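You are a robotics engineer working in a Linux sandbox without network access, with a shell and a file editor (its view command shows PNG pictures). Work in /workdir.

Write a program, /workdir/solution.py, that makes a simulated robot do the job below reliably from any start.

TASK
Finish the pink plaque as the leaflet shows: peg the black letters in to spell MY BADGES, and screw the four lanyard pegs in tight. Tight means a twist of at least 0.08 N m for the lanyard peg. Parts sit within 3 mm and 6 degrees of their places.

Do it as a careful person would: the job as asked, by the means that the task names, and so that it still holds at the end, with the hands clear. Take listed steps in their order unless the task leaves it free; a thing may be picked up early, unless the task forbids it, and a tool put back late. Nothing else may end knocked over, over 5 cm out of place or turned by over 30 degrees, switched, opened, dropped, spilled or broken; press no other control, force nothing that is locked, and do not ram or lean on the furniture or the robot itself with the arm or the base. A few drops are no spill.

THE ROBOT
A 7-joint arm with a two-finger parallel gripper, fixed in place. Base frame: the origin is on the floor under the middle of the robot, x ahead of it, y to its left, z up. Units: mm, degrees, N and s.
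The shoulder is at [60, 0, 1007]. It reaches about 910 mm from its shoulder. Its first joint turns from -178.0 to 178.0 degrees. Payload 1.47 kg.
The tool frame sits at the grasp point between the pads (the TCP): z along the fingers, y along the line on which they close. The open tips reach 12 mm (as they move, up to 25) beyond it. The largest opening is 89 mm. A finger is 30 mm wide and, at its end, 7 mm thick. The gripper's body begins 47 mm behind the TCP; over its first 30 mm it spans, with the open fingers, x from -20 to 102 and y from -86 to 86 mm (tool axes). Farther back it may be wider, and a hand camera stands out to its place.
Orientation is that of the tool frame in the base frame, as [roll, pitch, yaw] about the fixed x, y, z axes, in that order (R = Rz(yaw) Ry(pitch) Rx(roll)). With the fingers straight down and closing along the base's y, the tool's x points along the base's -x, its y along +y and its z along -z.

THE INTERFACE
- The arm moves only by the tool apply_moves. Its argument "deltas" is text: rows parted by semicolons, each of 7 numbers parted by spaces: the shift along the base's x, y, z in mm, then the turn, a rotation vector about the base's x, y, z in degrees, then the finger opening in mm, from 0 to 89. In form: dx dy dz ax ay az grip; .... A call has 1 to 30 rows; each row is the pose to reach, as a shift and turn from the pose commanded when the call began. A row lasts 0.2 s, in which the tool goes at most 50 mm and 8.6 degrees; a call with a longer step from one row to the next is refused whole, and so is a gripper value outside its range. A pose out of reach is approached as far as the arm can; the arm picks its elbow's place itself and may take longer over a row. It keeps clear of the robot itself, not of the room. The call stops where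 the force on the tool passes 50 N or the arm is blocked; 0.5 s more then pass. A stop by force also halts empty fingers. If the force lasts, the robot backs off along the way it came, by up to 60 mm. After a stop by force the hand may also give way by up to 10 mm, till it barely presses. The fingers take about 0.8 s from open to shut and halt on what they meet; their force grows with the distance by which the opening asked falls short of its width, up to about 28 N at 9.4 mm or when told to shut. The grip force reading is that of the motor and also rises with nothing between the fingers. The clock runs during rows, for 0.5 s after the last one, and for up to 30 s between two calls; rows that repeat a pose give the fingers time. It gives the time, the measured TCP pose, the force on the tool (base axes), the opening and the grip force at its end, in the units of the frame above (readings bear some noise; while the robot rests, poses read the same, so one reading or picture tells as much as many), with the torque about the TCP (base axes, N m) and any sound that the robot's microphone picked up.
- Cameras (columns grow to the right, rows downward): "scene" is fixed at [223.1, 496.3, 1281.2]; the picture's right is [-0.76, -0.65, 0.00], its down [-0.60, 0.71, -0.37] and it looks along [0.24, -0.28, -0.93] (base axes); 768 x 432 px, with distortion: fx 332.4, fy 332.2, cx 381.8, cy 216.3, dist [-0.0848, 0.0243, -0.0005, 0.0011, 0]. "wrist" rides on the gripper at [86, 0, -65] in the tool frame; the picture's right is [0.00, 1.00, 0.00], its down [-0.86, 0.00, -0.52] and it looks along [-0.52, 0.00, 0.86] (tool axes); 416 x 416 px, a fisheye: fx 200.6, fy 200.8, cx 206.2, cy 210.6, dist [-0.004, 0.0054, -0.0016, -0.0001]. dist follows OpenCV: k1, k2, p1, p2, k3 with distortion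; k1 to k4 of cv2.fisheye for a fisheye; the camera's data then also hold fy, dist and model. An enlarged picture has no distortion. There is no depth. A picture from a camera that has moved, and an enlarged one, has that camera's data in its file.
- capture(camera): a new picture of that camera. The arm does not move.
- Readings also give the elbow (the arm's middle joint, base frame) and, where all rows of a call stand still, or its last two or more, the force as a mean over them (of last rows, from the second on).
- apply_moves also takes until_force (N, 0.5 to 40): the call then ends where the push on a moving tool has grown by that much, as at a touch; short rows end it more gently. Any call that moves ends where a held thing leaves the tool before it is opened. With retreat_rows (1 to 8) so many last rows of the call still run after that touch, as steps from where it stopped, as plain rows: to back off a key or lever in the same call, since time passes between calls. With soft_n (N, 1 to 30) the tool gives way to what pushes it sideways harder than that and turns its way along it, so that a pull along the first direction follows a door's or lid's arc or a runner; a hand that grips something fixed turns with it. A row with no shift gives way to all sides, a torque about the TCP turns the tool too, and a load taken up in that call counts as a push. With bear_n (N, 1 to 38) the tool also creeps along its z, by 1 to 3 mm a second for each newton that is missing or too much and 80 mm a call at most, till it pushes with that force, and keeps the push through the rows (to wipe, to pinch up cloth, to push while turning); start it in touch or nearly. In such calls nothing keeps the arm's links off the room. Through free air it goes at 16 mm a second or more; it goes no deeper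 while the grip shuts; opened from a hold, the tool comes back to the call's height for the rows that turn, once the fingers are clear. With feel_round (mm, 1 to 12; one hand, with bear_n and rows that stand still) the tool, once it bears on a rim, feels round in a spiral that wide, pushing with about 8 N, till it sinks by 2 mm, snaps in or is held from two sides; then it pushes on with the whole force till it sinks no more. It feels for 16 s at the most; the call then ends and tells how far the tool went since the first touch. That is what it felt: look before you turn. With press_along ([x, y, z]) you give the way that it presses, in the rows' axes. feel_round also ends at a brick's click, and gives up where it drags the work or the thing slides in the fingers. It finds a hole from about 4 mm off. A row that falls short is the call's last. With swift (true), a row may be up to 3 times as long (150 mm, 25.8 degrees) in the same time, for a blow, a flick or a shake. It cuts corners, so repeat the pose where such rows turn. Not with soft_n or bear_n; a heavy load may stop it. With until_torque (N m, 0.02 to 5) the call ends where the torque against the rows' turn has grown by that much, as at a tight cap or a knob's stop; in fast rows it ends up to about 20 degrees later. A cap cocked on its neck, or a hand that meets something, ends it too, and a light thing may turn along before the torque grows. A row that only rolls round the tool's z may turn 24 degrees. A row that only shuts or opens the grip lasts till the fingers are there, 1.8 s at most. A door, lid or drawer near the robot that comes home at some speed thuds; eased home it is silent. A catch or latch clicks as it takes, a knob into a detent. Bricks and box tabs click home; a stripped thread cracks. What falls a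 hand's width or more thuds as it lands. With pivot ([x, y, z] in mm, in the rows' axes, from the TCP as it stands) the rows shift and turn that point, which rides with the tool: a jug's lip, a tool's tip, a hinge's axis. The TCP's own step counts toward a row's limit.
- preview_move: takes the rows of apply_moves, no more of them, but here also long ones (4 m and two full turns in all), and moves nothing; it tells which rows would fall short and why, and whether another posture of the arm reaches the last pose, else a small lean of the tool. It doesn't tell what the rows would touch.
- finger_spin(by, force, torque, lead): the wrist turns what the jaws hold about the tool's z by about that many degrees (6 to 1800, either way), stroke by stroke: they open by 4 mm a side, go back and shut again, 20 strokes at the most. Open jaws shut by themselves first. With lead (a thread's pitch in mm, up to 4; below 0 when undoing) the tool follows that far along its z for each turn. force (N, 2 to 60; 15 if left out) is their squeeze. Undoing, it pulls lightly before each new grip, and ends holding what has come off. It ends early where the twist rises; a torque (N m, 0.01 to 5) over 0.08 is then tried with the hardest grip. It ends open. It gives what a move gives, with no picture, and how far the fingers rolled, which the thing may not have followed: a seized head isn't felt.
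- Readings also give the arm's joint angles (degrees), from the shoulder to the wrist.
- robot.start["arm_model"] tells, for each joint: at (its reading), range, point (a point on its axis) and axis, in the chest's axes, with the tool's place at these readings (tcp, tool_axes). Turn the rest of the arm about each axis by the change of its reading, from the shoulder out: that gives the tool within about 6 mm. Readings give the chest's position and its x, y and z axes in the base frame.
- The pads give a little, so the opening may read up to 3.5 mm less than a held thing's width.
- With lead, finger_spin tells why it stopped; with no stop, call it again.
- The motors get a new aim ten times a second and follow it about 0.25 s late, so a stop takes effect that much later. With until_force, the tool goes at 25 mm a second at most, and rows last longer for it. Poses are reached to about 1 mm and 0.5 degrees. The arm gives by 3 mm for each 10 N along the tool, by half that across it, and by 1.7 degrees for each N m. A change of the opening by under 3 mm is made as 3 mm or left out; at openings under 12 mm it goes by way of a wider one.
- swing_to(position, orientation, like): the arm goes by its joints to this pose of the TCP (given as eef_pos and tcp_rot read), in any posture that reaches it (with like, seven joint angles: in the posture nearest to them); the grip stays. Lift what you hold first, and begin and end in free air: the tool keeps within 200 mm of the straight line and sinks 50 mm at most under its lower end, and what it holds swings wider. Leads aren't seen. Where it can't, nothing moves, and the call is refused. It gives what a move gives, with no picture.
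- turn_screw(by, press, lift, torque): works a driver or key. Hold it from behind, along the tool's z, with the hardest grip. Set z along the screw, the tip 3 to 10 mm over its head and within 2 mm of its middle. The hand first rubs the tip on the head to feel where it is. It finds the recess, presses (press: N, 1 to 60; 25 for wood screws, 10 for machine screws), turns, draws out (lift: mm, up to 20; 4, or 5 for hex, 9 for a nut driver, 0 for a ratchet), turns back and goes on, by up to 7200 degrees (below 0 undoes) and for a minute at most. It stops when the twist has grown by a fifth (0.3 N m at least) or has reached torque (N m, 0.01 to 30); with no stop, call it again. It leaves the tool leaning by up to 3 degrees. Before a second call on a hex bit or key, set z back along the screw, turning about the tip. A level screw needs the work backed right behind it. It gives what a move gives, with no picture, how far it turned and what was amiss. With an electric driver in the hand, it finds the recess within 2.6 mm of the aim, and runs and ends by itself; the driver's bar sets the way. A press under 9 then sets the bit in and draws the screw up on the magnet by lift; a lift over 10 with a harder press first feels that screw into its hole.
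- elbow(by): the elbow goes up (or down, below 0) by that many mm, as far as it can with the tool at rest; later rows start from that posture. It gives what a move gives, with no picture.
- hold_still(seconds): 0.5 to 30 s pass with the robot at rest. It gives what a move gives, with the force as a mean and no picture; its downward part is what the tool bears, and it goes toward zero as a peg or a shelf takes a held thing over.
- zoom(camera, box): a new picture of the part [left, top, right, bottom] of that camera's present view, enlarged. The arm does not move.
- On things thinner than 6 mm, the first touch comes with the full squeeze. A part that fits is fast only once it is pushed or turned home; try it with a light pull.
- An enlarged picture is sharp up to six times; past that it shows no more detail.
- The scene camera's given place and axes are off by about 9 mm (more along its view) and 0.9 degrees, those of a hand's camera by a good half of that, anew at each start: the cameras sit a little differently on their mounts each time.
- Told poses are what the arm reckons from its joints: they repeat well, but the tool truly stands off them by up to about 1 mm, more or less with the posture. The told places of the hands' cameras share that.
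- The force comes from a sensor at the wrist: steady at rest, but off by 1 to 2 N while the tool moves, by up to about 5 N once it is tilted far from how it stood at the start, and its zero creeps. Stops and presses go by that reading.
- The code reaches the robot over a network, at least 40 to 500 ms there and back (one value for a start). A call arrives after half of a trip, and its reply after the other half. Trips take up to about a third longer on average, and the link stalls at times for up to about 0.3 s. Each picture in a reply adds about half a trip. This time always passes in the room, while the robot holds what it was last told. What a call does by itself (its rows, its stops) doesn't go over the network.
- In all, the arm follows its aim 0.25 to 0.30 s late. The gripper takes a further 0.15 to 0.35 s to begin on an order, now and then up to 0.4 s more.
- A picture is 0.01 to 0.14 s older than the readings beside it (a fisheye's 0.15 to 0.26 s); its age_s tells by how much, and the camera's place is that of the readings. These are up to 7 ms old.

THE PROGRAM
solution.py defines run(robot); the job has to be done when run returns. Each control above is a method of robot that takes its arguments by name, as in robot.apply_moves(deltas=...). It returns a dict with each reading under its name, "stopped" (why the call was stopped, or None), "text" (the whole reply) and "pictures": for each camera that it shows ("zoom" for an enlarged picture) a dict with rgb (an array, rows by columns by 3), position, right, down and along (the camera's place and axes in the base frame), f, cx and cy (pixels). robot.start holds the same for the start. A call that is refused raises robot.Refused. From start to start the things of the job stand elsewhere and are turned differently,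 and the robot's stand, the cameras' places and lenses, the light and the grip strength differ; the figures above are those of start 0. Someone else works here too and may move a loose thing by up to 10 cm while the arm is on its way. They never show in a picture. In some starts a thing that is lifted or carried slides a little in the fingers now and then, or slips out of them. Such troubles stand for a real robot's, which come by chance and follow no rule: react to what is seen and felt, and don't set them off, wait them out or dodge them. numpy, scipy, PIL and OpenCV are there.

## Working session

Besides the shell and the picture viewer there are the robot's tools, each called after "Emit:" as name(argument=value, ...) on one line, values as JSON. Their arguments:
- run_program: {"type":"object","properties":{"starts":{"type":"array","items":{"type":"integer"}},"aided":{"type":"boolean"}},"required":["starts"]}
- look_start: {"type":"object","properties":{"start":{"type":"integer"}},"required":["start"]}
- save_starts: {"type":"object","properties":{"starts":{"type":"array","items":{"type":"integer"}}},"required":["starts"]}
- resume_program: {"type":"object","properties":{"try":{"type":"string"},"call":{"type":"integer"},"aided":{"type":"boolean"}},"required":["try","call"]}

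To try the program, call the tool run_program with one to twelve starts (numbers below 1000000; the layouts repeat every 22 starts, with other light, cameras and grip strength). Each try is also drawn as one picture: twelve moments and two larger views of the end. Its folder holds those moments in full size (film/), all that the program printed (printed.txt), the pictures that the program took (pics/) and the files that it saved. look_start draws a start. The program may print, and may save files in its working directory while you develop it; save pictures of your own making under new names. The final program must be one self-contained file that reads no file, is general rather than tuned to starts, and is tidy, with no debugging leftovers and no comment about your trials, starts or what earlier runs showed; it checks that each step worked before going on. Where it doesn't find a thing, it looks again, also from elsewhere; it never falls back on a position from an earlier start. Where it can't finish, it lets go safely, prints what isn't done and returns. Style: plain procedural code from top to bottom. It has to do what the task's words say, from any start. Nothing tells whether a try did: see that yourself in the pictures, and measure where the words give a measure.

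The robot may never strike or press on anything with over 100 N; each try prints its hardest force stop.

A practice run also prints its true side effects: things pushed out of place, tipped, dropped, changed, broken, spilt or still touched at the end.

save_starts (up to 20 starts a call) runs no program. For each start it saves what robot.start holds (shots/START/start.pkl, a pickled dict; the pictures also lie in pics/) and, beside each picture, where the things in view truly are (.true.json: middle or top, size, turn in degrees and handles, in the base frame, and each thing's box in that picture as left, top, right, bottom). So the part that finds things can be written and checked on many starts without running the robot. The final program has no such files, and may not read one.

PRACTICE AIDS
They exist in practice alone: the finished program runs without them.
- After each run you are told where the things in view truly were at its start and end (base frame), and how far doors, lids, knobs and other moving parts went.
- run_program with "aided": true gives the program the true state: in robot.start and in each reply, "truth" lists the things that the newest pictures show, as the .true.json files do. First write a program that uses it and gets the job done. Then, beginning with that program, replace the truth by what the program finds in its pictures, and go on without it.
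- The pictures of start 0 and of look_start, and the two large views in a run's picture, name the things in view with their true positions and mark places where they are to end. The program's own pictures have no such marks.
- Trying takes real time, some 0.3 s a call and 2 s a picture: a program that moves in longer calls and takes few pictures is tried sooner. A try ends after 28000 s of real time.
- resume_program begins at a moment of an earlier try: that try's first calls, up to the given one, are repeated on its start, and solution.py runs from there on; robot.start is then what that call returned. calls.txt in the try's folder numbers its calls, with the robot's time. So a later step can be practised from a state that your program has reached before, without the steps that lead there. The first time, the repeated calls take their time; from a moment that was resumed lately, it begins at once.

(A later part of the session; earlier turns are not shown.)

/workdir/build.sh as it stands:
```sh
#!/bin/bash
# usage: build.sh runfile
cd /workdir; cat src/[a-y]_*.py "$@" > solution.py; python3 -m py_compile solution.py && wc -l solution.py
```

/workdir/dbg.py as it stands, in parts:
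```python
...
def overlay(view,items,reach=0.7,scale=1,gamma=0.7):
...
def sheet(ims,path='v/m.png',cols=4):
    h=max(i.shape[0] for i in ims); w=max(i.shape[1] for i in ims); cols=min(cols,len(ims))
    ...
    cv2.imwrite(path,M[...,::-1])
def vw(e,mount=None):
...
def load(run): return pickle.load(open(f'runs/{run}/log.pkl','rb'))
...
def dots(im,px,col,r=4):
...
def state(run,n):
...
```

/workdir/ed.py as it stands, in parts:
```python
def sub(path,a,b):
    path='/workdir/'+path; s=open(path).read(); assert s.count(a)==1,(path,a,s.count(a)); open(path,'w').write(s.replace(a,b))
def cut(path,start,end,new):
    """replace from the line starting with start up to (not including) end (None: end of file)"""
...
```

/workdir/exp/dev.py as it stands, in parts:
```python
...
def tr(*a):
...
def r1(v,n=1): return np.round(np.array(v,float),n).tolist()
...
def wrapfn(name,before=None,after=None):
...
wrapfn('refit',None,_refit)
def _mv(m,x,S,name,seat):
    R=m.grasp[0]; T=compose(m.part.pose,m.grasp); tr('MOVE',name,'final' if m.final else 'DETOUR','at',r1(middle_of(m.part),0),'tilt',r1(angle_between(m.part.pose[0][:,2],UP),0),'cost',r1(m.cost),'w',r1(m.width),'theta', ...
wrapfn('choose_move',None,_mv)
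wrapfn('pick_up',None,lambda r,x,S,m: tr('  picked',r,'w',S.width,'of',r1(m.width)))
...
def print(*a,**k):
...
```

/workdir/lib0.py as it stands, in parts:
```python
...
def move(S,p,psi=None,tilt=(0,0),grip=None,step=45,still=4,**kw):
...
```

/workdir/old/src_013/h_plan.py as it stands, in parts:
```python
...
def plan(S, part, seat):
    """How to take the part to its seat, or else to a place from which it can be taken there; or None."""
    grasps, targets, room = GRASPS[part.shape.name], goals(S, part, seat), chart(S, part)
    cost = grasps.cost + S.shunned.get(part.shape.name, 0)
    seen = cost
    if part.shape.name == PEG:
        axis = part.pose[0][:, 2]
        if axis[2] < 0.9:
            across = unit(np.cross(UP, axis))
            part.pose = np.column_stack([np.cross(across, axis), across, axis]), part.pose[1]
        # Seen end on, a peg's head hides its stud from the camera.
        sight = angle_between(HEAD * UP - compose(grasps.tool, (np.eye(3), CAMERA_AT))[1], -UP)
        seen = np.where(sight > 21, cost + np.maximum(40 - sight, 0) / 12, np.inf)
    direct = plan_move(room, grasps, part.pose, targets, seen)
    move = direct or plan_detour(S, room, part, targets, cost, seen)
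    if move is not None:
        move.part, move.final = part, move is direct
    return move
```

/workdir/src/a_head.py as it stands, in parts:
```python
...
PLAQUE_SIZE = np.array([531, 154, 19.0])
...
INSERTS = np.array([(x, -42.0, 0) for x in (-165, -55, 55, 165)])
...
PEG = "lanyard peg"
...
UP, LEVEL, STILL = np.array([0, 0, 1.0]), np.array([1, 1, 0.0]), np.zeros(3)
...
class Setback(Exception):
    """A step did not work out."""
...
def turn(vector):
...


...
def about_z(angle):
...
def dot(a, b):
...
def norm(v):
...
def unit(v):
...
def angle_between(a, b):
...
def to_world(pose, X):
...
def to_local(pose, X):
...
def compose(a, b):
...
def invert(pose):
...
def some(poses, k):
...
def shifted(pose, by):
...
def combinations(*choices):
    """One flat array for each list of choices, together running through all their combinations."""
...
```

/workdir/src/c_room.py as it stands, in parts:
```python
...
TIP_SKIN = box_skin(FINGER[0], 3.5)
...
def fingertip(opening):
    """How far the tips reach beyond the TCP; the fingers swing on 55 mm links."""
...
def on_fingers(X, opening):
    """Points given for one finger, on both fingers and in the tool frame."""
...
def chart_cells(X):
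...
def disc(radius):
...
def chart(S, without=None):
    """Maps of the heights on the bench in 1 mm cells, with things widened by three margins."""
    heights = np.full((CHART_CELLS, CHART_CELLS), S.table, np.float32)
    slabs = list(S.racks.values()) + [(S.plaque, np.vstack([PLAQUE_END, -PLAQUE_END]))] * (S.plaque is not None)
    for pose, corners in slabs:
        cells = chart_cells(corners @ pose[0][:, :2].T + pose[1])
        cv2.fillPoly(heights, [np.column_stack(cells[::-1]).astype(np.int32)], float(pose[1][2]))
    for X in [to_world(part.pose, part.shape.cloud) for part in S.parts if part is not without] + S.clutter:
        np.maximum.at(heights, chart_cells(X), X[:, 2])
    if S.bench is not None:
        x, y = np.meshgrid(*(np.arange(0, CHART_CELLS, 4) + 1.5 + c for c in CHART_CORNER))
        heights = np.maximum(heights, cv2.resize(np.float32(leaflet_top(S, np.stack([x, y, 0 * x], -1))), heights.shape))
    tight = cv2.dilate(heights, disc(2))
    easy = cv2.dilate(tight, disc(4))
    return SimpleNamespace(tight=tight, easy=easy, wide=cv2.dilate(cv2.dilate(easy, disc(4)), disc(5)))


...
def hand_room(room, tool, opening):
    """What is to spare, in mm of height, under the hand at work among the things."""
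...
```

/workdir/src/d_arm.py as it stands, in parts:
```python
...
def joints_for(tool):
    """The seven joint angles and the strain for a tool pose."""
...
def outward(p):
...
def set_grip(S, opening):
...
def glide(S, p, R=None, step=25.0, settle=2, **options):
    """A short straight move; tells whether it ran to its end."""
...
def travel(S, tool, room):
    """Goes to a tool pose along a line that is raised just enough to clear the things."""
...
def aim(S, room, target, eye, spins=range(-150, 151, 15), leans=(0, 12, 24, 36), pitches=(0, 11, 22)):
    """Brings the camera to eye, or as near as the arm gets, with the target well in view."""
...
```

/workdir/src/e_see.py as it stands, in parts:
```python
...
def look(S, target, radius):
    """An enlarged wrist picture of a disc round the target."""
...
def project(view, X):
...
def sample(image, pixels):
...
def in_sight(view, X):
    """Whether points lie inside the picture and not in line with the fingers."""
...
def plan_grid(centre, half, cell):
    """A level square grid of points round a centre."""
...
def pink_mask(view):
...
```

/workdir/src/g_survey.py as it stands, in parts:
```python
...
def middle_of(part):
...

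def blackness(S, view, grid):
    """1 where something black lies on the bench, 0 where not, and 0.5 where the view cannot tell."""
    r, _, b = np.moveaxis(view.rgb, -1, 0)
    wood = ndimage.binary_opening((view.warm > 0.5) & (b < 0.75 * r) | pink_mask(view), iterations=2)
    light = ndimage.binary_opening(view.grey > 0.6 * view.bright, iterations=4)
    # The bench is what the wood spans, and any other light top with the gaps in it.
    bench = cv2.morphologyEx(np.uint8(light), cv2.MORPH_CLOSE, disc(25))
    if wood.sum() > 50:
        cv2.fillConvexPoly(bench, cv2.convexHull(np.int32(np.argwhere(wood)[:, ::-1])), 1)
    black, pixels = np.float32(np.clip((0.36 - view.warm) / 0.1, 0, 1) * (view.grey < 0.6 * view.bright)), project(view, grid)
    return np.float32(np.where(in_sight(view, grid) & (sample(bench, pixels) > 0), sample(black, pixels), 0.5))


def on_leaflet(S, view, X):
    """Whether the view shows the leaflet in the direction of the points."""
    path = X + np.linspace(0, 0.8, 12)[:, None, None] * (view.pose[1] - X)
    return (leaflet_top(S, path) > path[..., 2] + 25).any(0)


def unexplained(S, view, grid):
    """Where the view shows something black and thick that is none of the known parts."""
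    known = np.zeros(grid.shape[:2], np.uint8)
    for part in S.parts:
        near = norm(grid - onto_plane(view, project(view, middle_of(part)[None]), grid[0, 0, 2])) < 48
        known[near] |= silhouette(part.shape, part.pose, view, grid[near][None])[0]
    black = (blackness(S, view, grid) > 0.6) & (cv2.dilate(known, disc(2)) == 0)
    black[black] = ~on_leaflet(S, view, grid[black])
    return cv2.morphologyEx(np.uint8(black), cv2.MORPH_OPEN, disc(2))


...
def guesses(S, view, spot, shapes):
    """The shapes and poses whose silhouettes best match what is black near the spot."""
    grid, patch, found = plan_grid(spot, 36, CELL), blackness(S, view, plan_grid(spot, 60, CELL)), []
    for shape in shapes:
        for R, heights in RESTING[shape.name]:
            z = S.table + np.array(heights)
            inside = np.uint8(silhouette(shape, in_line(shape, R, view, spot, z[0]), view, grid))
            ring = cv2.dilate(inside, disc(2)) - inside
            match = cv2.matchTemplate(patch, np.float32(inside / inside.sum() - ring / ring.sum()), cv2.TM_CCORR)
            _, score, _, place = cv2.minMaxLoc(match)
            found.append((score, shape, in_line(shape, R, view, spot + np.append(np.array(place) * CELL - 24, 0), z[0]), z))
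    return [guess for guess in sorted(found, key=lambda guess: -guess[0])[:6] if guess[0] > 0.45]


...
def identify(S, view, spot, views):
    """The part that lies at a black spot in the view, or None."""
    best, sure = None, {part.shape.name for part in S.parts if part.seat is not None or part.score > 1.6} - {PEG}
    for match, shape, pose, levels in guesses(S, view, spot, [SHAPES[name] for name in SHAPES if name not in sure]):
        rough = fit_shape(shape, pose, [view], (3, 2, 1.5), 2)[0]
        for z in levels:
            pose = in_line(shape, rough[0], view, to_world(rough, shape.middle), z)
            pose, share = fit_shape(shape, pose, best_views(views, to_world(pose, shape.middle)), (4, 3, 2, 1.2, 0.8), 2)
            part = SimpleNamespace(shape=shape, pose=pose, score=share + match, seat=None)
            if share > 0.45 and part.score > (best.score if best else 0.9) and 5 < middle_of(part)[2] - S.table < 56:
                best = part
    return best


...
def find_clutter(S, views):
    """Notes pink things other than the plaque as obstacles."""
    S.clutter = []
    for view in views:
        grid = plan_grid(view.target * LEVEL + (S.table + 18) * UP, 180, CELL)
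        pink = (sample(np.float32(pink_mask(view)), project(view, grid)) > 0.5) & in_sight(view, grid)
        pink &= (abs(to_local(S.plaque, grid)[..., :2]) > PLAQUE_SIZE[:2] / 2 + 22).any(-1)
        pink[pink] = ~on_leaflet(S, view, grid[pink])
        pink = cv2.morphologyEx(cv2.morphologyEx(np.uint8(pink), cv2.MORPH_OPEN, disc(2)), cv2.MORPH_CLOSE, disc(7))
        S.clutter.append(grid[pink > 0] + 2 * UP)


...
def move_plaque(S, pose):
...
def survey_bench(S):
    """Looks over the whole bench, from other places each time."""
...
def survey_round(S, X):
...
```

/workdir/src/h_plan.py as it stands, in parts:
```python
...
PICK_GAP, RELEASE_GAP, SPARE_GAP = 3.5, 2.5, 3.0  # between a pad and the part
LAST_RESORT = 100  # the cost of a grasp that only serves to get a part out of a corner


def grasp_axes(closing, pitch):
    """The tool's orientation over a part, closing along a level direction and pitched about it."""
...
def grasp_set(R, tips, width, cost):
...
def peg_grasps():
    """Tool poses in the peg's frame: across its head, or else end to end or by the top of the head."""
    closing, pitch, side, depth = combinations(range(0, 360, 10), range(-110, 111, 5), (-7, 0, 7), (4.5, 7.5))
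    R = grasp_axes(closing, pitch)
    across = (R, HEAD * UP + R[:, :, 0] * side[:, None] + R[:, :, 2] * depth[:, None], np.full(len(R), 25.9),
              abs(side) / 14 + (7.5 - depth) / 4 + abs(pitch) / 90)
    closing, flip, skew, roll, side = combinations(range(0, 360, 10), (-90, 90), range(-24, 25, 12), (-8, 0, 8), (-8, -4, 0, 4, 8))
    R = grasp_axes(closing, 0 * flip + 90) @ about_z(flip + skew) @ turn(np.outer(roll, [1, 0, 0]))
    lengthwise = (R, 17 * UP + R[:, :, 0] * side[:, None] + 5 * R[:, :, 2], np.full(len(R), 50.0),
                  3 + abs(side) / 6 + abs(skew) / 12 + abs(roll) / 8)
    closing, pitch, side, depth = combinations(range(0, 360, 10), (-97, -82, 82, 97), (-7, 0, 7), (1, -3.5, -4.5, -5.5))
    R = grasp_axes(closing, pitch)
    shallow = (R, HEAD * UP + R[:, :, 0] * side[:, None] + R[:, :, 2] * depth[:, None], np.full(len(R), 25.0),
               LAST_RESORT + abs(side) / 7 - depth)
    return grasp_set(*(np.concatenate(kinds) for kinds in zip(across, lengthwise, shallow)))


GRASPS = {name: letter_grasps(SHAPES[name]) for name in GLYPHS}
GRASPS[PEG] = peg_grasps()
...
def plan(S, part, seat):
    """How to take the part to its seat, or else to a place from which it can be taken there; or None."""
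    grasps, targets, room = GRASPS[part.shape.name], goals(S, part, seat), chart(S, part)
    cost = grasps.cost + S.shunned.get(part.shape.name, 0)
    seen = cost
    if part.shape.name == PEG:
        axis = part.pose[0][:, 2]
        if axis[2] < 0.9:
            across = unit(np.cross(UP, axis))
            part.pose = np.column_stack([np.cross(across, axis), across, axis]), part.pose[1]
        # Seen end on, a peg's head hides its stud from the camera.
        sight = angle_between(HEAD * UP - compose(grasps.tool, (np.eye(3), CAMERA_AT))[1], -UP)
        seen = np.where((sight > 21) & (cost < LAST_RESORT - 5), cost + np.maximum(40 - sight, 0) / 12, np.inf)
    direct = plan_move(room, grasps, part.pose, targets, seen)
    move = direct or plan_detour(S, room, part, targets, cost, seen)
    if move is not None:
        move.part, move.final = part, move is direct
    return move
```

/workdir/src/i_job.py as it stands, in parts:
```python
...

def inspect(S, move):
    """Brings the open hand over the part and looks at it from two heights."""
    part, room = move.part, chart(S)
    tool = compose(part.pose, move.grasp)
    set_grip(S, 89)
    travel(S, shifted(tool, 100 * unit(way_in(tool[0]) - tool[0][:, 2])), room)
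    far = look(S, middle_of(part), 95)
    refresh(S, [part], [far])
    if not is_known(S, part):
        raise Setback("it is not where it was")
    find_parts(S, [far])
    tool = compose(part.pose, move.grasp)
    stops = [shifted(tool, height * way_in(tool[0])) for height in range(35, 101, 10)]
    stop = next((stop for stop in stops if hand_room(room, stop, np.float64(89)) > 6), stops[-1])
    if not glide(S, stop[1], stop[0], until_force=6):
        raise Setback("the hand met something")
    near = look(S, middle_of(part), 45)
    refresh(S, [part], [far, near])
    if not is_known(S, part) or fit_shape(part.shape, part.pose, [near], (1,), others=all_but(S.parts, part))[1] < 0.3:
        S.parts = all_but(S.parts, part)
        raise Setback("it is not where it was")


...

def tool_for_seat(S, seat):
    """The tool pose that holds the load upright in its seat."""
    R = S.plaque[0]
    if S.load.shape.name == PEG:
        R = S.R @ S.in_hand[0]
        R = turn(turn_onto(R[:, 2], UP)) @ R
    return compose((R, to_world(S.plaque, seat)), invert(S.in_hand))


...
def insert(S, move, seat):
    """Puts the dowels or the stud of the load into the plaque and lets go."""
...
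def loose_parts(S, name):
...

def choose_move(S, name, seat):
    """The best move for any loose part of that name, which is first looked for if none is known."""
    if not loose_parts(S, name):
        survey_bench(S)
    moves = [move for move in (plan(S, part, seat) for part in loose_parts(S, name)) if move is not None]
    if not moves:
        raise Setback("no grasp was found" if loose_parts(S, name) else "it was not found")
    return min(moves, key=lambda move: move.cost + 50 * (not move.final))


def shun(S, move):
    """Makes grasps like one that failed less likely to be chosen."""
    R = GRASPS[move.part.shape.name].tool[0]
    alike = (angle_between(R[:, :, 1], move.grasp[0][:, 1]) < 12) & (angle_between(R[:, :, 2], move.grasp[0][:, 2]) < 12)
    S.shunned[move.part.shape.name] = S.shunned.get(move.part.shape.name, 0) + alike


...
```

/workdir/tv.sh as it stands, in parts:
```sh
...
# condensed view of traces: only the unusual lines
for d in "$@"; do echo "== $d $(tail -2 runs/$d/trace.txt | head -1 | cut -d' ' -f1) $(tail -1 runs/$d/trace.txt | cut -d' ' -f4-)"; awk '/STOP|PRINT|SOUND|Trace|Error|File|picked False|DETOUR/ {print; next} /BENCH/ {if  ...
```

```bash
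cd /workdir && export OMP_NUM_THREADS=1 OPENBLAS_NUM_THREADS=1 && cp -r src old/src_017b && cat > /tmp/e.py <<'EOF'
import sys; sys.path.insert(0,'/workdir')
from ed import *
sub('src/g_survey.py','''            if share > 0.45 and part.score > (best.score if best else 0.9) and 5 < middle_of(part)[2] - S.table < 56:
''','''            if share > 0.45 and (best is None or part.score > best.score) and 5 < middle_of(part)[2] - S.table < 56:
''')
cut('src/g_survey.py','def blackness(S, view, grid):','def on_leaflet','''def over_bench(view, X):
    """Whether the view shows bench at the points: what the wood spans, or any other light top with the gaps in it."""
    if not hasattr(view, "bench"):
        r, _, b = np.moveaxis(view.rgb, -1, 0)
        wood = ndimage.binary_opening((view.warm > 0.5) & (b < 0.75 * r) | pink_mask(view), iterations=2)
        light = ndimage.binary_opening(view.grey > 0.6 * view.bright, iterations=4)
        view.bench = cv2.morphologyEx(np.uint8(light), cv2.MORPH_CLOSE, disc(25))
        if wood.sum() > 50:
            cv2.fillConvexPoly(view.bench, cv2.convexHull(np.int32(np.argwhere(wood)[:, ::-1])), 1)
    return in_sight(view, X) & (sample(view.bench, project(view, X)) > 0)


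def blackness(view, grid):
    """1 where something black lies on the bench, 0 where not, and 0.5 where the view cannot tell."""
    black = np.float32(np.clip((0.36 - view.warm) / 0.1, 0, 1) * (view.grey < 0.6 * view.bright))
    return np.float32(np.where(over_bench(view, grid), sample(black, project(view, grid)), 0.5))


''')
sub('src/g_survey.py','blackness(S, view, grid) > 0.6','blackness(view, grid) > 0.6')
sub('src/g_survey.py','blackness(S, view, plan_grid','blackness(view, plan_grid')
sub('src/c_room.py','return SimpleNamespace(tight=tight,','return SimpleNamespace(bare=heights, tight=tight,')
sub('src/c_room.py','with things widened by three margins','bare and with things widened by three margins')
sub('src/h_plan.py','''LAST_RESORT = 100  # the cost of a grasp that only serves to get a part out of a corner
''','')
sub('src/h_plan.py','across its head, or else end to end or by the top of the head.','across its head, or else end to end.')
cut('src/h_plan.py','    closing, pitch, side, depth = combinations(range(0, 360, 10), (-97','GRASPS = {','''    return grasp_set(*(np.concatenate(kinds) for kinds in zip(across, lengthwise)))


''')
sub('src/h_plan.py','np.where((sight > 21) & (cost < LAST_RESORT - 5), cost','np.where(sight > 21, cost')
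s=open('src/h_plan.py').read().rstrip('\n')+'''


def plan_push(S, part, view):
    """The tool pose from which the shut fingers can slide the part into the open, and the way to go; or None."""
    room, middle, X = chart(S, part), middle_of(part), to_world(part.pose, part.shape.cloud[::2])
    floor = room.bare[chart_cells(middle)]
    space = cv2.distanceTransform(cv2.dilate(np.uint8(abs(room.bare - floor) < 4), disc(2)), cv2.DIST_L2, 5)
    way, quarter, lean = combinations(range(0, 360, 4), range(0, 360, 90), (0, 15, 30))
    along, shut = about_z(way)[:, :, 0], 0 * way
    R = turn(np.outer(lean, np.cross(outward(middle), UP))) @ grasp_axes(way + quarter, shut)
    tips = on_fingers(TIP_SKIN, shut) @ R.swapaxes(1, 2)
    p = middle - R[:, :, 2] * fingertip(0)
    p -= along * (dot(tips, along[:, None]).max(1) + dot(p, along) - (X @ along.T).min(0) + 4)[:, None]
    p[:, 2] = floor + 3 - tips[..., 2].min(1)
    # A peg that is pushed sideways rolls off.
    cost = lean / 30 + 6 * (part.shape.name == PEG) * (1 - abs(along @ part.pose[0][:, 2]))
    k, best, to_beat = np.arange(len(way)), None, space[chart_cells(X)].min() + 2
    for length in range(0, 201, 5):
        tool, shift = (R[k], p[k] + length * along[k]), max(length - 4, 0) * along[k][:, None]
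        clear, strain = space[chart_cells(X + shift)].min(1), joints_for(tool)[1]
        good = (clear > 0) & (strain < 1) & (hand_room(room, tool, shut[k]) > 0)
        good &= over_bench(view, plan_grid(middle * LEVEL + floor * UP, 25, 25).reshape(-1, 3) + shift).all(1)
        k, gain = k[good], (np.minimum(clear, 20) - length / 30 - cost[k] - strain)[good]
        if not len(k):
            break
        if gain.max() > to_beat:
            best, to_beat = (some((R, p), k[gain.argmax()]), length * along[k[gain.argmax()]]), gain.max()
    return best


'''
open('src/h_plan.py','w').write(s)
sub('src/i_job.py','''def tool_for_seat(S, seat):''','''def push_clear(S, part):
    """Slides a part that no grasp fits to an open place on the bench."""
    middle, room = middle_of(part), chart(S)
    aim(S, room, middle, middle + S.bench[0] @ (0, -30, 230))
    push = plan_push(S, part, look(S, middle, 170))
    if push is None:
        raise Setback("no grasp was found")
    (R, p), way = push
    set_grip(S, 0)
    travel(S, (R, p + 35 * UP), room)
    if not glide(S, p, R, until_force=4):
        raise Setback("the hand met something")
    glide(S, p + way, step=5, until_force=4)
    part.pose = shifted(part.pose, (S.p - p) * LEVEL)
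    glide(S, S.p - 3 * unit(way))
    glide(S, S.p + 50 * UP)
    survey_round(S, middle_of(part))


def tool_for_seat(S, seat):''')
cut('src/i_job.py','def choose_move(S, name, seat):','def shun','''def choose_move(S, name, seat):
    """The best move for any loose part of that name, or None; one that lies on the plaque comes first."""
    if not loose_parts(S, name):
        survey_bench(S)
    if not loose_parts(S, name):
        raise Setback(f"the {name} was not found")
    moves = [move for move in (plan(S, part, seat) for part in loose_parts(S, name)) if move is not None]
    return min(moves, default=None, key=lambda move: (not over_plaque(S, middle_of(move.part), 0), not move.final, move.cost))


''')
sub('src/i_job.py','''        inspect(S, move)
        if not pick_up''','''        if move is None:
            push_clear(S, loose_parts(S, name)[S.surveys % len(loose_parts(S, name))])
            continue
        inspect(S, move)
        if not pick_up''')
sub('src/g_survey.py','''        pink &= (abs(to_local(S.plaque, grid)[..., :2]) > PLAQUE_SIZE[:2] / 2 + 22).any(-1)
''','''        pink &= ~over_plaque(S, grid, 22)
''')
sub('src/g_survey.py','''def unexplained(S''','''def over_plaque(S, X, margin):
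    return (abs(to_local(S.plaque, X)[..., :2]) < PLAQUE_SIZE[:2] / 2 + margin).all(-1)


def unexplained(S''')
sub('exp/dev.py','''def _mv(m,x,S,name,seat):
''','''def _mv(m,x,S,name,seat):
    if m is None: return tr('MOVE',name,'None PUSH')
''')
EOF
python3 /tmp/e.py && cat >> exp/dev.py <<'EOF'
wrapfn('plan_push',None,lambda r,x,S,part,v: tr('PUSH',r1(middle_of(part)),r and (r1(r[0][1]),r1(r[1]),r1(joints_for(r[0])[0],0))))
EOF
sed -i 's/|DETOUR\//|DETOUR|PUSH\//' tv.sh; cat > /tmp/a.py <<'EOF'
import sys; sys.path.insert(0,'/workdir')
from dbg import *
LOG,_=load('017_start11'); S=state('017_start11',2)
part=min(S.parts,key=lambda p:norm(middle_of(p)-[606,127,751])); print(middle_of(part))
t=time.time(); print(plan(S,part,INSERTS[3]),time.time()-t)
for i in (131,132,133,134):
    v=vw(LOG[i]); t=time.time(); r=plan_push(S,part,v); print(LOG[i]['tag'],r and (np.round(r[0][0],2),np.round(r[0][1]),np.round(r[1]),np.round(joints_for(r[0])[0])),time.time()-t)
im=overlay(v,[(part.shape,part.pose),(part.shape,shifted(part.pose,r[1]))],scale=2)
dots(im,2*project(v,to_world(r[0],on_fingers(TIP_SKIN,np.float64(0)))),(0,0,255),1); sheet([im])
part.pose=shifted(part.pose,r[1]-4*unit(r[1])); m=plan(S,part,INSERTS[3]); print(m and (m.final,m.cost,m.width))
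EOF
python3 /tmp/a.py
```

```text
[606.44388452 127.32485647 751.4067207 ]
None 1.305551290512085
look_from_above (array([[ 0.67,  0.74,  0.  ],
       [ 0.74, -0.67,  0.  ],
       [ 0.  ,  0.  , -1.  ]]), array([582., 100., 768.]), array([77., 85.,  0.]), array([ 11.,  28.,   0., 114.,   0.,  37., -37.])) 0.24289512634277344
look_from_above (array([[ 0.72,  0.69,  0.  ],
       [ 0.69, -0.72,  0.  ],
       [ 0.  ,  0.  , -1.  ]]), array([643., 163., 768.]), array([-29., -28.,   0.]), array([ 16.,  40.,   0.,  94.,   0.,  46., -28.])) 0.18817520141601562
look_from_above (array([[ 0.72,  0.69,  0.  ],
       [ 0.69, -0.72,  0.  ],
       [ 0.  ,  0.  , -1.  ]]), array([643., 163., 768.]), array([-29., -28.,   0.]), array([ 16.,  40.,   0.,  94.,   0.,  46., -28.])) 0.1987771987915039
look_at_seat None 0.17097973823547363Traceback (most recent call last):
  File "/tmp/a.py", line 8, in <module>
    im=overlay(v,[(part.shape,part.pose),(part.shape,shifted(part.pose,r[1]))],scale=2)
                                                                       ~^^^
TypeError: 'NoneType' object is not subscriptable
```

View /workdir/v/m.png

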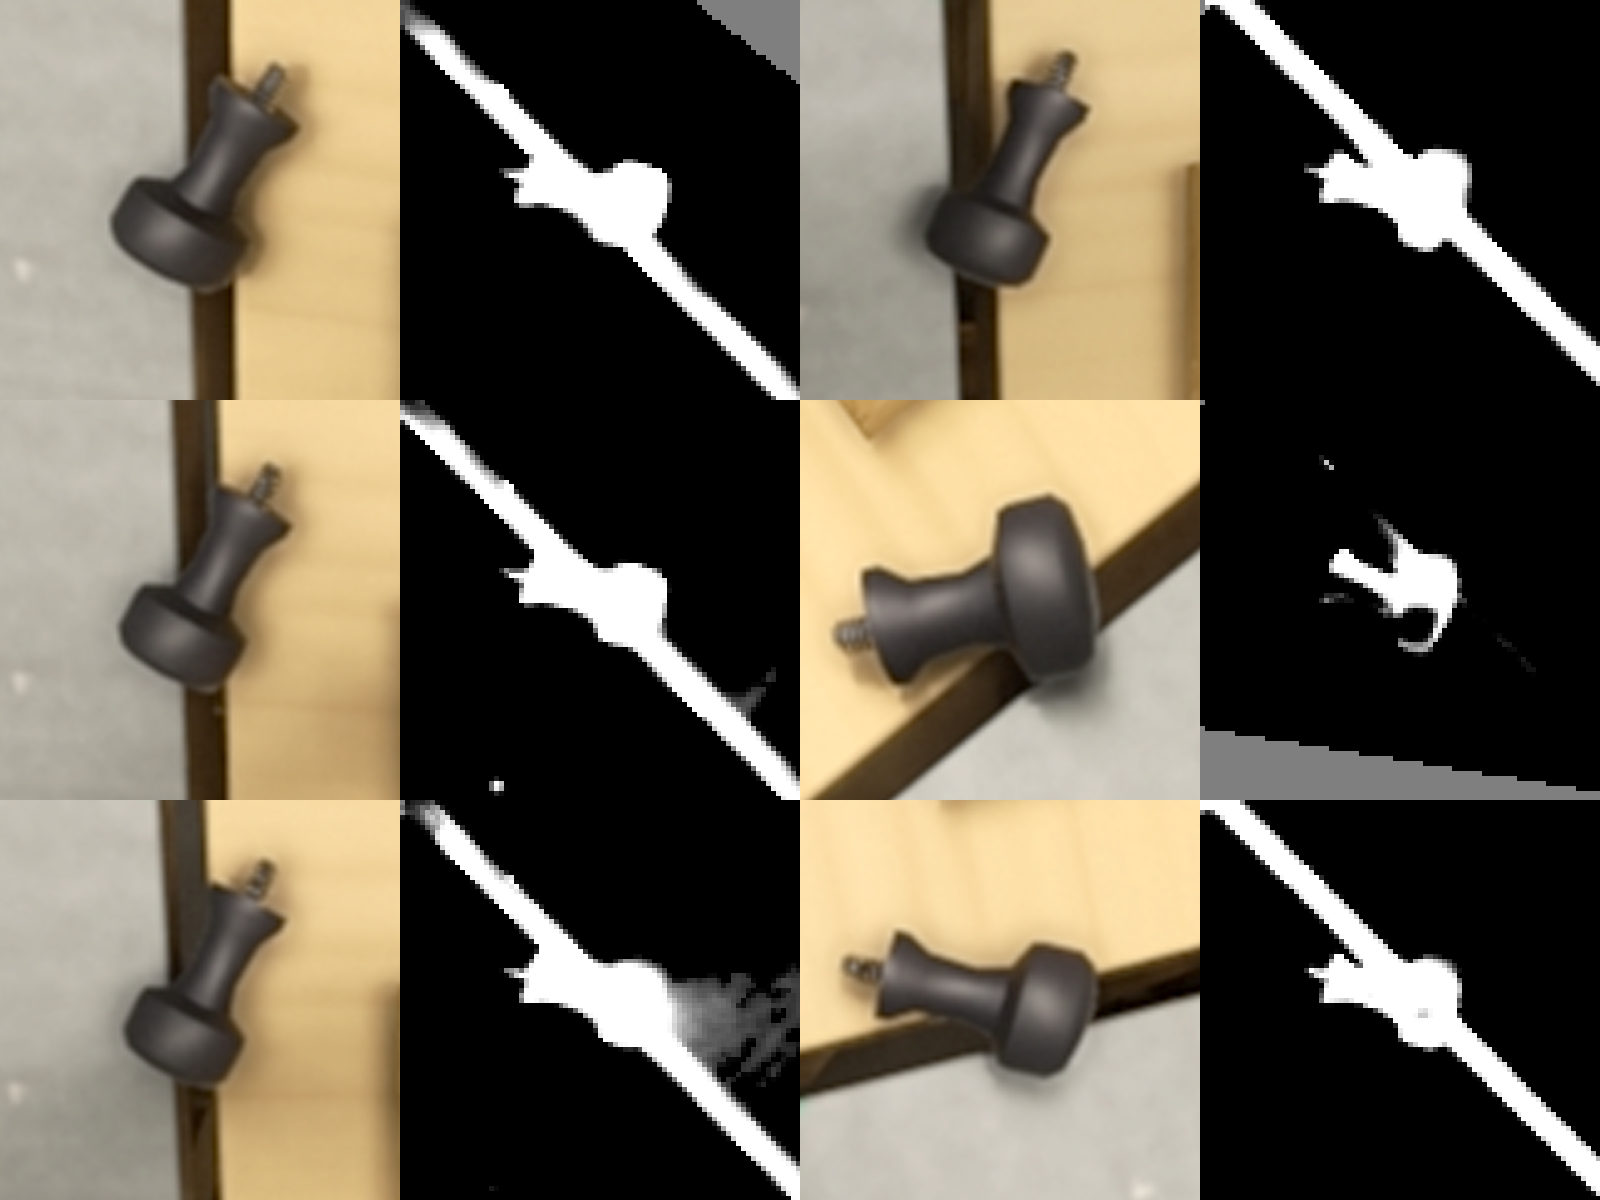

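```bash
cd /workdir && cat > exp/faults.py <<'EOF'


# ---- dev fault injection: drops and a mistaken plaque place
FR=SimpleNamespace(rng=None,drops=0,shifts=0)
def _drop(r,x,S,p,z,spin):
    if FR.rng is None: FR.rng=np.random.default_rng(int(abs(S.plaque[1][0]*1000)) if S.plaque is not None else int(S.reply['clock']*1000))
    if S.load is not None and FR.rng.random()<0.13 and FR.drops<5:
        FR.drops+=1; pose=compose((S.R,S.p),S.in_hand)
        tr('PRINT INJECT drop',S.load.shape.name,r1(to_world(pose,S.load.shape.middle),0),'tilt',r1(angle_between(pose[0][:,2],UP),0))
        set_grip(S,min(S.width+7,89)); set_grip(S,0)
wrapfn('swing',None,_drop)
def _shift(S,move,seat):
    if FR.shifts<1 and FR.rng.random()<0.04:
        FR.shifts+=1; d=about_z(FR.rng.uniform(0,360))[:,0]*FR.rng.uniform(30,70); R=about_z(FR.rng.uniform(-6,6))
        tr('PRINT INJECT plaque',r1(d)); old=S.plaque; move_plaque(S,(R@S.plaque[0],S.plaque[1]+d)); move.target=compose(compose(S.plaque,invert(old)),move.target)
wrapfn('insert',_shift,None)
EOF
./build.sh exp/dev.py exp/faults.py && python3 -c "import solution" && rm -f trace.txt watchdog.txt
```

```text
1778 solution.py
```

Emit:
run_program(starts=[33,40,22,23,25,26,27,28,30,32,35,43], aided=true)

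```text
start 33: the program ran to its end; ended at 4628 s after 2611 calls; force stops 0; side effects: plaque peg2 on the floor; picture: runs/018_start33/film.png
truly, at the start (base frame, mm): pink badge plaque middle [522.0, 518.0, 750.0], turned -44.0 degrees; thick letter m middle [387.0, 398.0, 758.0], turned -51.0 degrees; thick letter y middle [490.0, 295.0, 758.0], turned -55.0 degrees; thick letter b middle [205.0, 647.0, 747.0], turned 129.0 degrees; thick letter a middle [593.0, 192.0, 758.0], turned -58.0 degrees; thick letter d middle [540.0, 244.0, 758.0], turned -38.0 degrees; thick letter g middle [395.0, 277.0, 750.0], turned 27.0 degrees; thick letter e middle [314.0, 363.0, 750.0], turned 27.0 degrees; thick letter s middle [266.0, 604.0, 750.0], turned 45.0 degrees; lanyard peg middle [481.0, 185.0, 751.0], turned -127.0 degrees; lanyard peg middle [438.0, 228.0, 751.0], turned -152.0 degrees; lanyard peg middle [757.0, 141.0, 751.0], turned -112.0 degrees; lanyard peg middle [611.0, 133.0, 751.0], turned 21.0 degrees; drying strip middle [412.0, 373.0, 748.0], turned -45.0 degrees; little name plaque middle [217.0, 747.0, 749.0], turned 39.0 degrees
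truly, at the end (base frame, mm): pink badge plaque middle [521.0, 518.0, 750.0], turned -44.0 degrees; thick letter m middle [407.0, 663.0, 761.0], turned -43.0 degrees; thick letter y middle [448.0, 625.0, 761.0], turned -44.0 degrees; thick letter b middle [499.0, 576.0, 761.0], turned -44.0 degrees; thick letter a middle [536.0, 540.0, 769.0], turned 137.0 degrees; thick letter d middle [575.0, 504.0, 761.0], turned -44.0 degrees; thick letter g middle [610.0, 470.0, 761.0], turned -43.0 degrees; thick letter e middle [646.0, 436.0, 761.0], turned -44.0 degrees; thick letter s middle [678.0, 405.0, 761.0], turned -44.0 degrees; lanyard peg middle [453.0, 526.0, 776.0], turned 11.0 degrees; lanyard peg middle [373.0, 602.0, 776.0], turned -172.0 degrees; lanyard peg middle [532.0, 450.0, 776.0], turned -66.0 degrees; drying strip middle [412.0, 373.0, 748.0], turned -45.0 degrees; plaque leaflet middle [768.0, 568.0, 873.0], turned -41.0 degrees; little name plaque middle [217.0, 747.0, 749.0], turned 39.0 degrees
truly, parts that move: red gift box right inner wall turns from 90 (shut) to 0 (open) degrees: 0 at the start, 0 to 0 on the way, 0 at the end; red gift box right wall top turns from 90 (shut) to 0 (open) degrees: 0 at the start, 0 to 0 on the way, 0 at the end; red gift box right front ear turns from 90 (shut) to 0 (open) degrees: -0 at the start, -0 to -0 on the way, -0 at the end; red gift box right back ear turns from 90 (shut) to 0 (open) degrees: 0 at the start, 0 to 0 on the way, 0 at the end; red gift box right outer wall turns from 90 (shut) to 0 (open) degrees: 0 at the start, 0 to 0 on the way, 0 at the end
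Setback in seat_part: it slipped out of the fingers.
Setback in seat_part: it slipped out of the fingers.
Setback in seat_part: it slipped out of the fingers.
Setback in seat_part: it slipped out of the fingers.
Setback in seat_part: it slipped out of the fingers.
Setback in seat_part: it slipped out of the fingers.
Setback in seat_part: the lanyard peg was not found.
Setback in seat_part: the lanyard peg was not found.
Setback in seat_part: the lanyard peg was not found.
Setback in seat_part: the lanyard peg was not found.
Setback in seat_part: the lanyard peg was not found.
Setback in seat_part: the lanyard peg was not found.
Setback in seat_part: the lanyard peg was not found.
Setback in seat_part: the lanyard peg was not found.
Setback in seat_part: the lanyard peg was not found.
Setback in seat_part: the lanyard peg was not found.
Setback in seat_part: the lanyard peg was not found.
Setback in seat_part: the lanyard peg was not found.
Setback in seat_part: the lanyard peg was not found.
Setback in seat_part: the lanyard peg was not found.
Setback in seat_part: the lanyard peg was not found.
Setback in seat_part: the lanyard peg was not found.
Setback in seat_part: the lanyard peg was not found.
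Setback in seat_part: the lanyard peg was not found.
Not done: lanyard peg

start 40: the program ran to its end; ended at 3904 s after 2390 calls; force stops 0; side effects: plaque peg2 on the floor; picture: runs/018_start40/film.png
truly, at the start (base frame, mm): pink badge plaque middle [403.0, 388.0, 750.0], turned -47.0 degrees; thick letter m middle [201.0, 261.0, 750.0], turned 35.0 degrees; thick letter y middle [354.0, 226.0, 758.0], turned -54.0 degrees; thick letter b middle [173.0, 603.0, 747.0], turned -140.0 degrees; thick letter a middle [428.0, 53.0, 749.0], turned 58.0 degrees; thick letter d middle [357.0, 115.0, 748.0], turned -41.0 degrees; thick letter g middle [105.0, 397.0, 752.0], turned 115.0 degrees; thick letter e middle [261.0, 199.0, 750.0], turned -147.0 degrees; thick letter s middle [198.0, 378.0, 758.0], turned -30.0 degrees; lanyard peg middle [568.0, -37.0, 751.0], turned 71.0 degrees; lanyard peg middle [492.0, -49.0, 751.0], turned -65.0 degrees; lanyard peg middle [691.0, 101.0, 751.0], turned -48.0 degrees; lanyard peg middle [721.0, 196.0, 751.0], turned -58.0 degrees; drying strip middle [276.0, 302.0, 748.0], turned -44.0 degrees; drying block middle [541.0, 58.0, 748.0], turned -43.0 degrees
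truly, at the end (base frame, mm): pink badge plaque middle [404.0, 386.0, 750.0], turned -46.0 degrees; thick letter m middle [297.0, 536.0, 761.0], turned -46.0 degrees; thick letter y middle [335.0, 496.0, 761.0], turned -46.0 degrees; thick letter b middle [385.0, 444.0, 761.0], turned -46.0 degrees; thick letter a middle [420.0, 407.0, 761.0], turned -46.0 degrees; thick letter d middle [456.0, 369.0, 761.0], turned -46.0 degrees; thick letter g middle [490.0, 333.0, 761.0], turned -46.0 degrees; thick letter e middle [524.0, 298.0, 761.0], turned -46.0 degrees; thick letter s middle [555.0, 266.0, 761.0], turned -46.0 degrees; lanyard peg middle [260.0, 476.0, 776.0], turned -13.0 degrees; lanyard peg middle [579.0, 350.0, 751.0], turned 160.0 degrees; lanyard peg middle [336.0, 397.0, 776.0], turned 54.0 degrees; drying strip middle [276.0, 302.0, 748.0], turned -44.0 degrees; plaque leaflet middle [594.0, 548.0, 873.0], turned -49.0 degrees; drying block middle [541.0, 58.0, 748.0], turned -43.0 degrees
truly, parts that move: red gift box right inner wall turns from 90 (shut) to 0 (open) degrees: 0 at the start, 0 to 0 on the way, 0 at the end; red gift box right wall top turns from 90 (shut) to 0 (open) degrees: 0 at the start, 0 to 0 on the way, 0 at the end; red gift box right front ear turns from 90 (shut) to 0 (open) degrees: -0 at the start, -0 to -0 on the way, -0 at the end; red gift box right back ear turns from 90 (shut) to 0 (open) degrees: 0 at the start, 0 to 0 on the way, 0 at the end; red gift box right lid wing turns from 90 (shut) to 0 (open) degrees: 0 at the start, 0 to 0 on the way, 0 at the end
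Setback in seat_part: the plaque has moved.
Setback in put_back: it slipped out of the fingers.
Setback in seat_part: the B was not found.
Setback in seat_part: it slipped out of the fingers.
Setback in seat_part: it slipped out of the fingers.
Setback in seat_part: it slipped out of the fingers.
Setback in seat_part: it is not where it was.
Setback in seat_part: its place in the fingers cannot be made out.
Setback in put_back: it slipped out of the fingers.
Setback in seat_part: no grasp was found.
Setback in seat_part: no grasp was found.
Setback in seat_part: no grasp was found.
Setback in seat_part: no grasp was found.
Setback in seat_part: no grasp was found.
Setback in seat_part: no grasp was found.
Setback in seat_part: no grasp was found.
Setback in seat_part: no grasp was found.
Setback in seat_part: no grasp was found.
Setback in seat_part: no grasp was found.
Setback in seat_part: no grasp was found.
Setback in seat_part: no grasp was found.
Setback in seat_part: no grasp was found.
Setback in seat_part: no grasp was found.
Setback in seat_part: no grasp was found.
Setback in seat_part: no grasp was found.
Setback in seat_part: no grasp was found.
Setback in seat_part: no grasp was found.
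Setback in seat_part: no grasp was found.
Setback in seat_part: no grasp was found.
Setback in seat_part: no grasp was found.
Setback in seat_part: no grasp was found.
Setback in seat_part: no grasp was found.
Setback in seat_part: no grasp was found.
Setback in seat_part: no grasp was found.
Setback in seat_part: no grasp was found.
Setback in seat_part: no grasp was found.
Setback in seat_part: no grasp was found.
Setback in seat_part: no grasp was found.
Setback in seat_part: no grasp was found.
Setback in seat_part: no grasp was found.
Setback in seat_part: no grasp was found.
Setback in seat_part: no grasp was found.
Setback in seat_part: no grasp was found.
Setback in seat_part: no grasp was found.
Setback in seat_part: no grasp was found.
Not done: lanyard peg, lanyard peg

start 22: the program ran to its end; ended at 1975 s after 963 calls; force stops 0; side effects: none; picture: runs/018_start22/film.png
truly, at the start (base frame, mm): pink badge plaque middle [587.0, 401.0, 750.0], turned -46.0 degrees; thick letter m middle [422.0, 363.0, 758.0], turned -51.0 degrees; thick letter y middle [440.0, 261.0, 752.0], turned 162.0 degrees; thick letter b middle [308.0, 590.0, 747.0], turned -47.0 degrees; thick letter a middle [844.0, 203.0, 749.0], turned 117.0 degrees; thick letter d middle [576.0, 209.0, 758.0], turned -38.0 degrees; thick letter g middle [266.0, 437.0, 753.0], turned -135.0 degrees; thick letter e middle [364.0, 315.0, 750.0], turned -9.0 degrees; thick letter s middle [371.0, 414.0, 758.0], turned -31.0 degrees; lanyard peg middle [642.0, 50.0, 751.0], turned -96.0 degrees; lanyard peg middle [576.0, 77.0, 751.0], turned -117.0 degrees; lanyard peg middle [705.0, -13.0, 751.0], turned -111.0 degrees; lanyard peg middle [752.0, 17.0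, 751.0], turned -132.0 degrees; drying block middle [709.0, 76.0, 748.0], turned -45.0 degrees; drying strip middle [447.0, 337.0, 748.0], turned -45.0 degrees
truly, at the end (base frame, mm): pink badge plaque middle [580.0, 400.0, 750.0], turned -46.0 degrees; thick letter m middle [472.0, 550.0, 761.0], turned -46.0 degrees; thick letter y middle [511.0, 510.0, 761.0], turned -46.0 degrees; thick letter b middle [560.0, 458.0, 761.0], turned -46.0 degrees; thick letter a middle [596.0, 421.0, 761.0], turned -46.0 degrees; thick letter d middle [632.0, 383.0, 761.0], turned -46.0 degrees; thick letter g middle [666.0, 347.0, 761.0], turned -46.0 degrees; thick letter e middle [700.0, 312.0, 761.0], turned -46.0 degrees; thick letter s middle [731.0, 280.0, 761.0], turned -46.0 degrees; lanyard peg middle [511.0, 410.0, 776.0], turned -125.0 degrees; lanyard peg middle [435.0, 490.0, 776.0], turned 179.0 degrees; lanyard peg middle [587.0, 331.0, 776.0], turned -166.0 degrees; lanyard peg middle [663.0, 252.0, 776.0], turned -62.0 degrees; drying strip middle [448.0, 338.0, 748.0], turned -45.0 degrees; plaque leaflet middle [807.0, 520.0, 873.0], turned -55.0 degrees
truly, parts that move: red gift box right front ear turns from 90 (shut) to 0 (open) degrees: -0 at the start, -0 to -0 on the way, -0 at the end; red gift box right inner wall turns from 90 (shut) to 0 (open) degrees: 0 at the start, 0 to 0 on the way, 0 at the end; red gift box right wall top turns from 90 (shut) to 0 (open) degrees: 0 at the start, 0 to 0 on the way, 0 at the end; red gift box right outer wall turns from 90 (shut) to 0 (open) degrees: 0 at the start, 0 to 0 on the way, 0 at the end; red gift box right back ear turns from 90 (shut) to 0 (open) degrees: 0 at the start, 0 to 0 on the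 way, 0 at the end
Setback in seat_part: it slipped out of the fingers.
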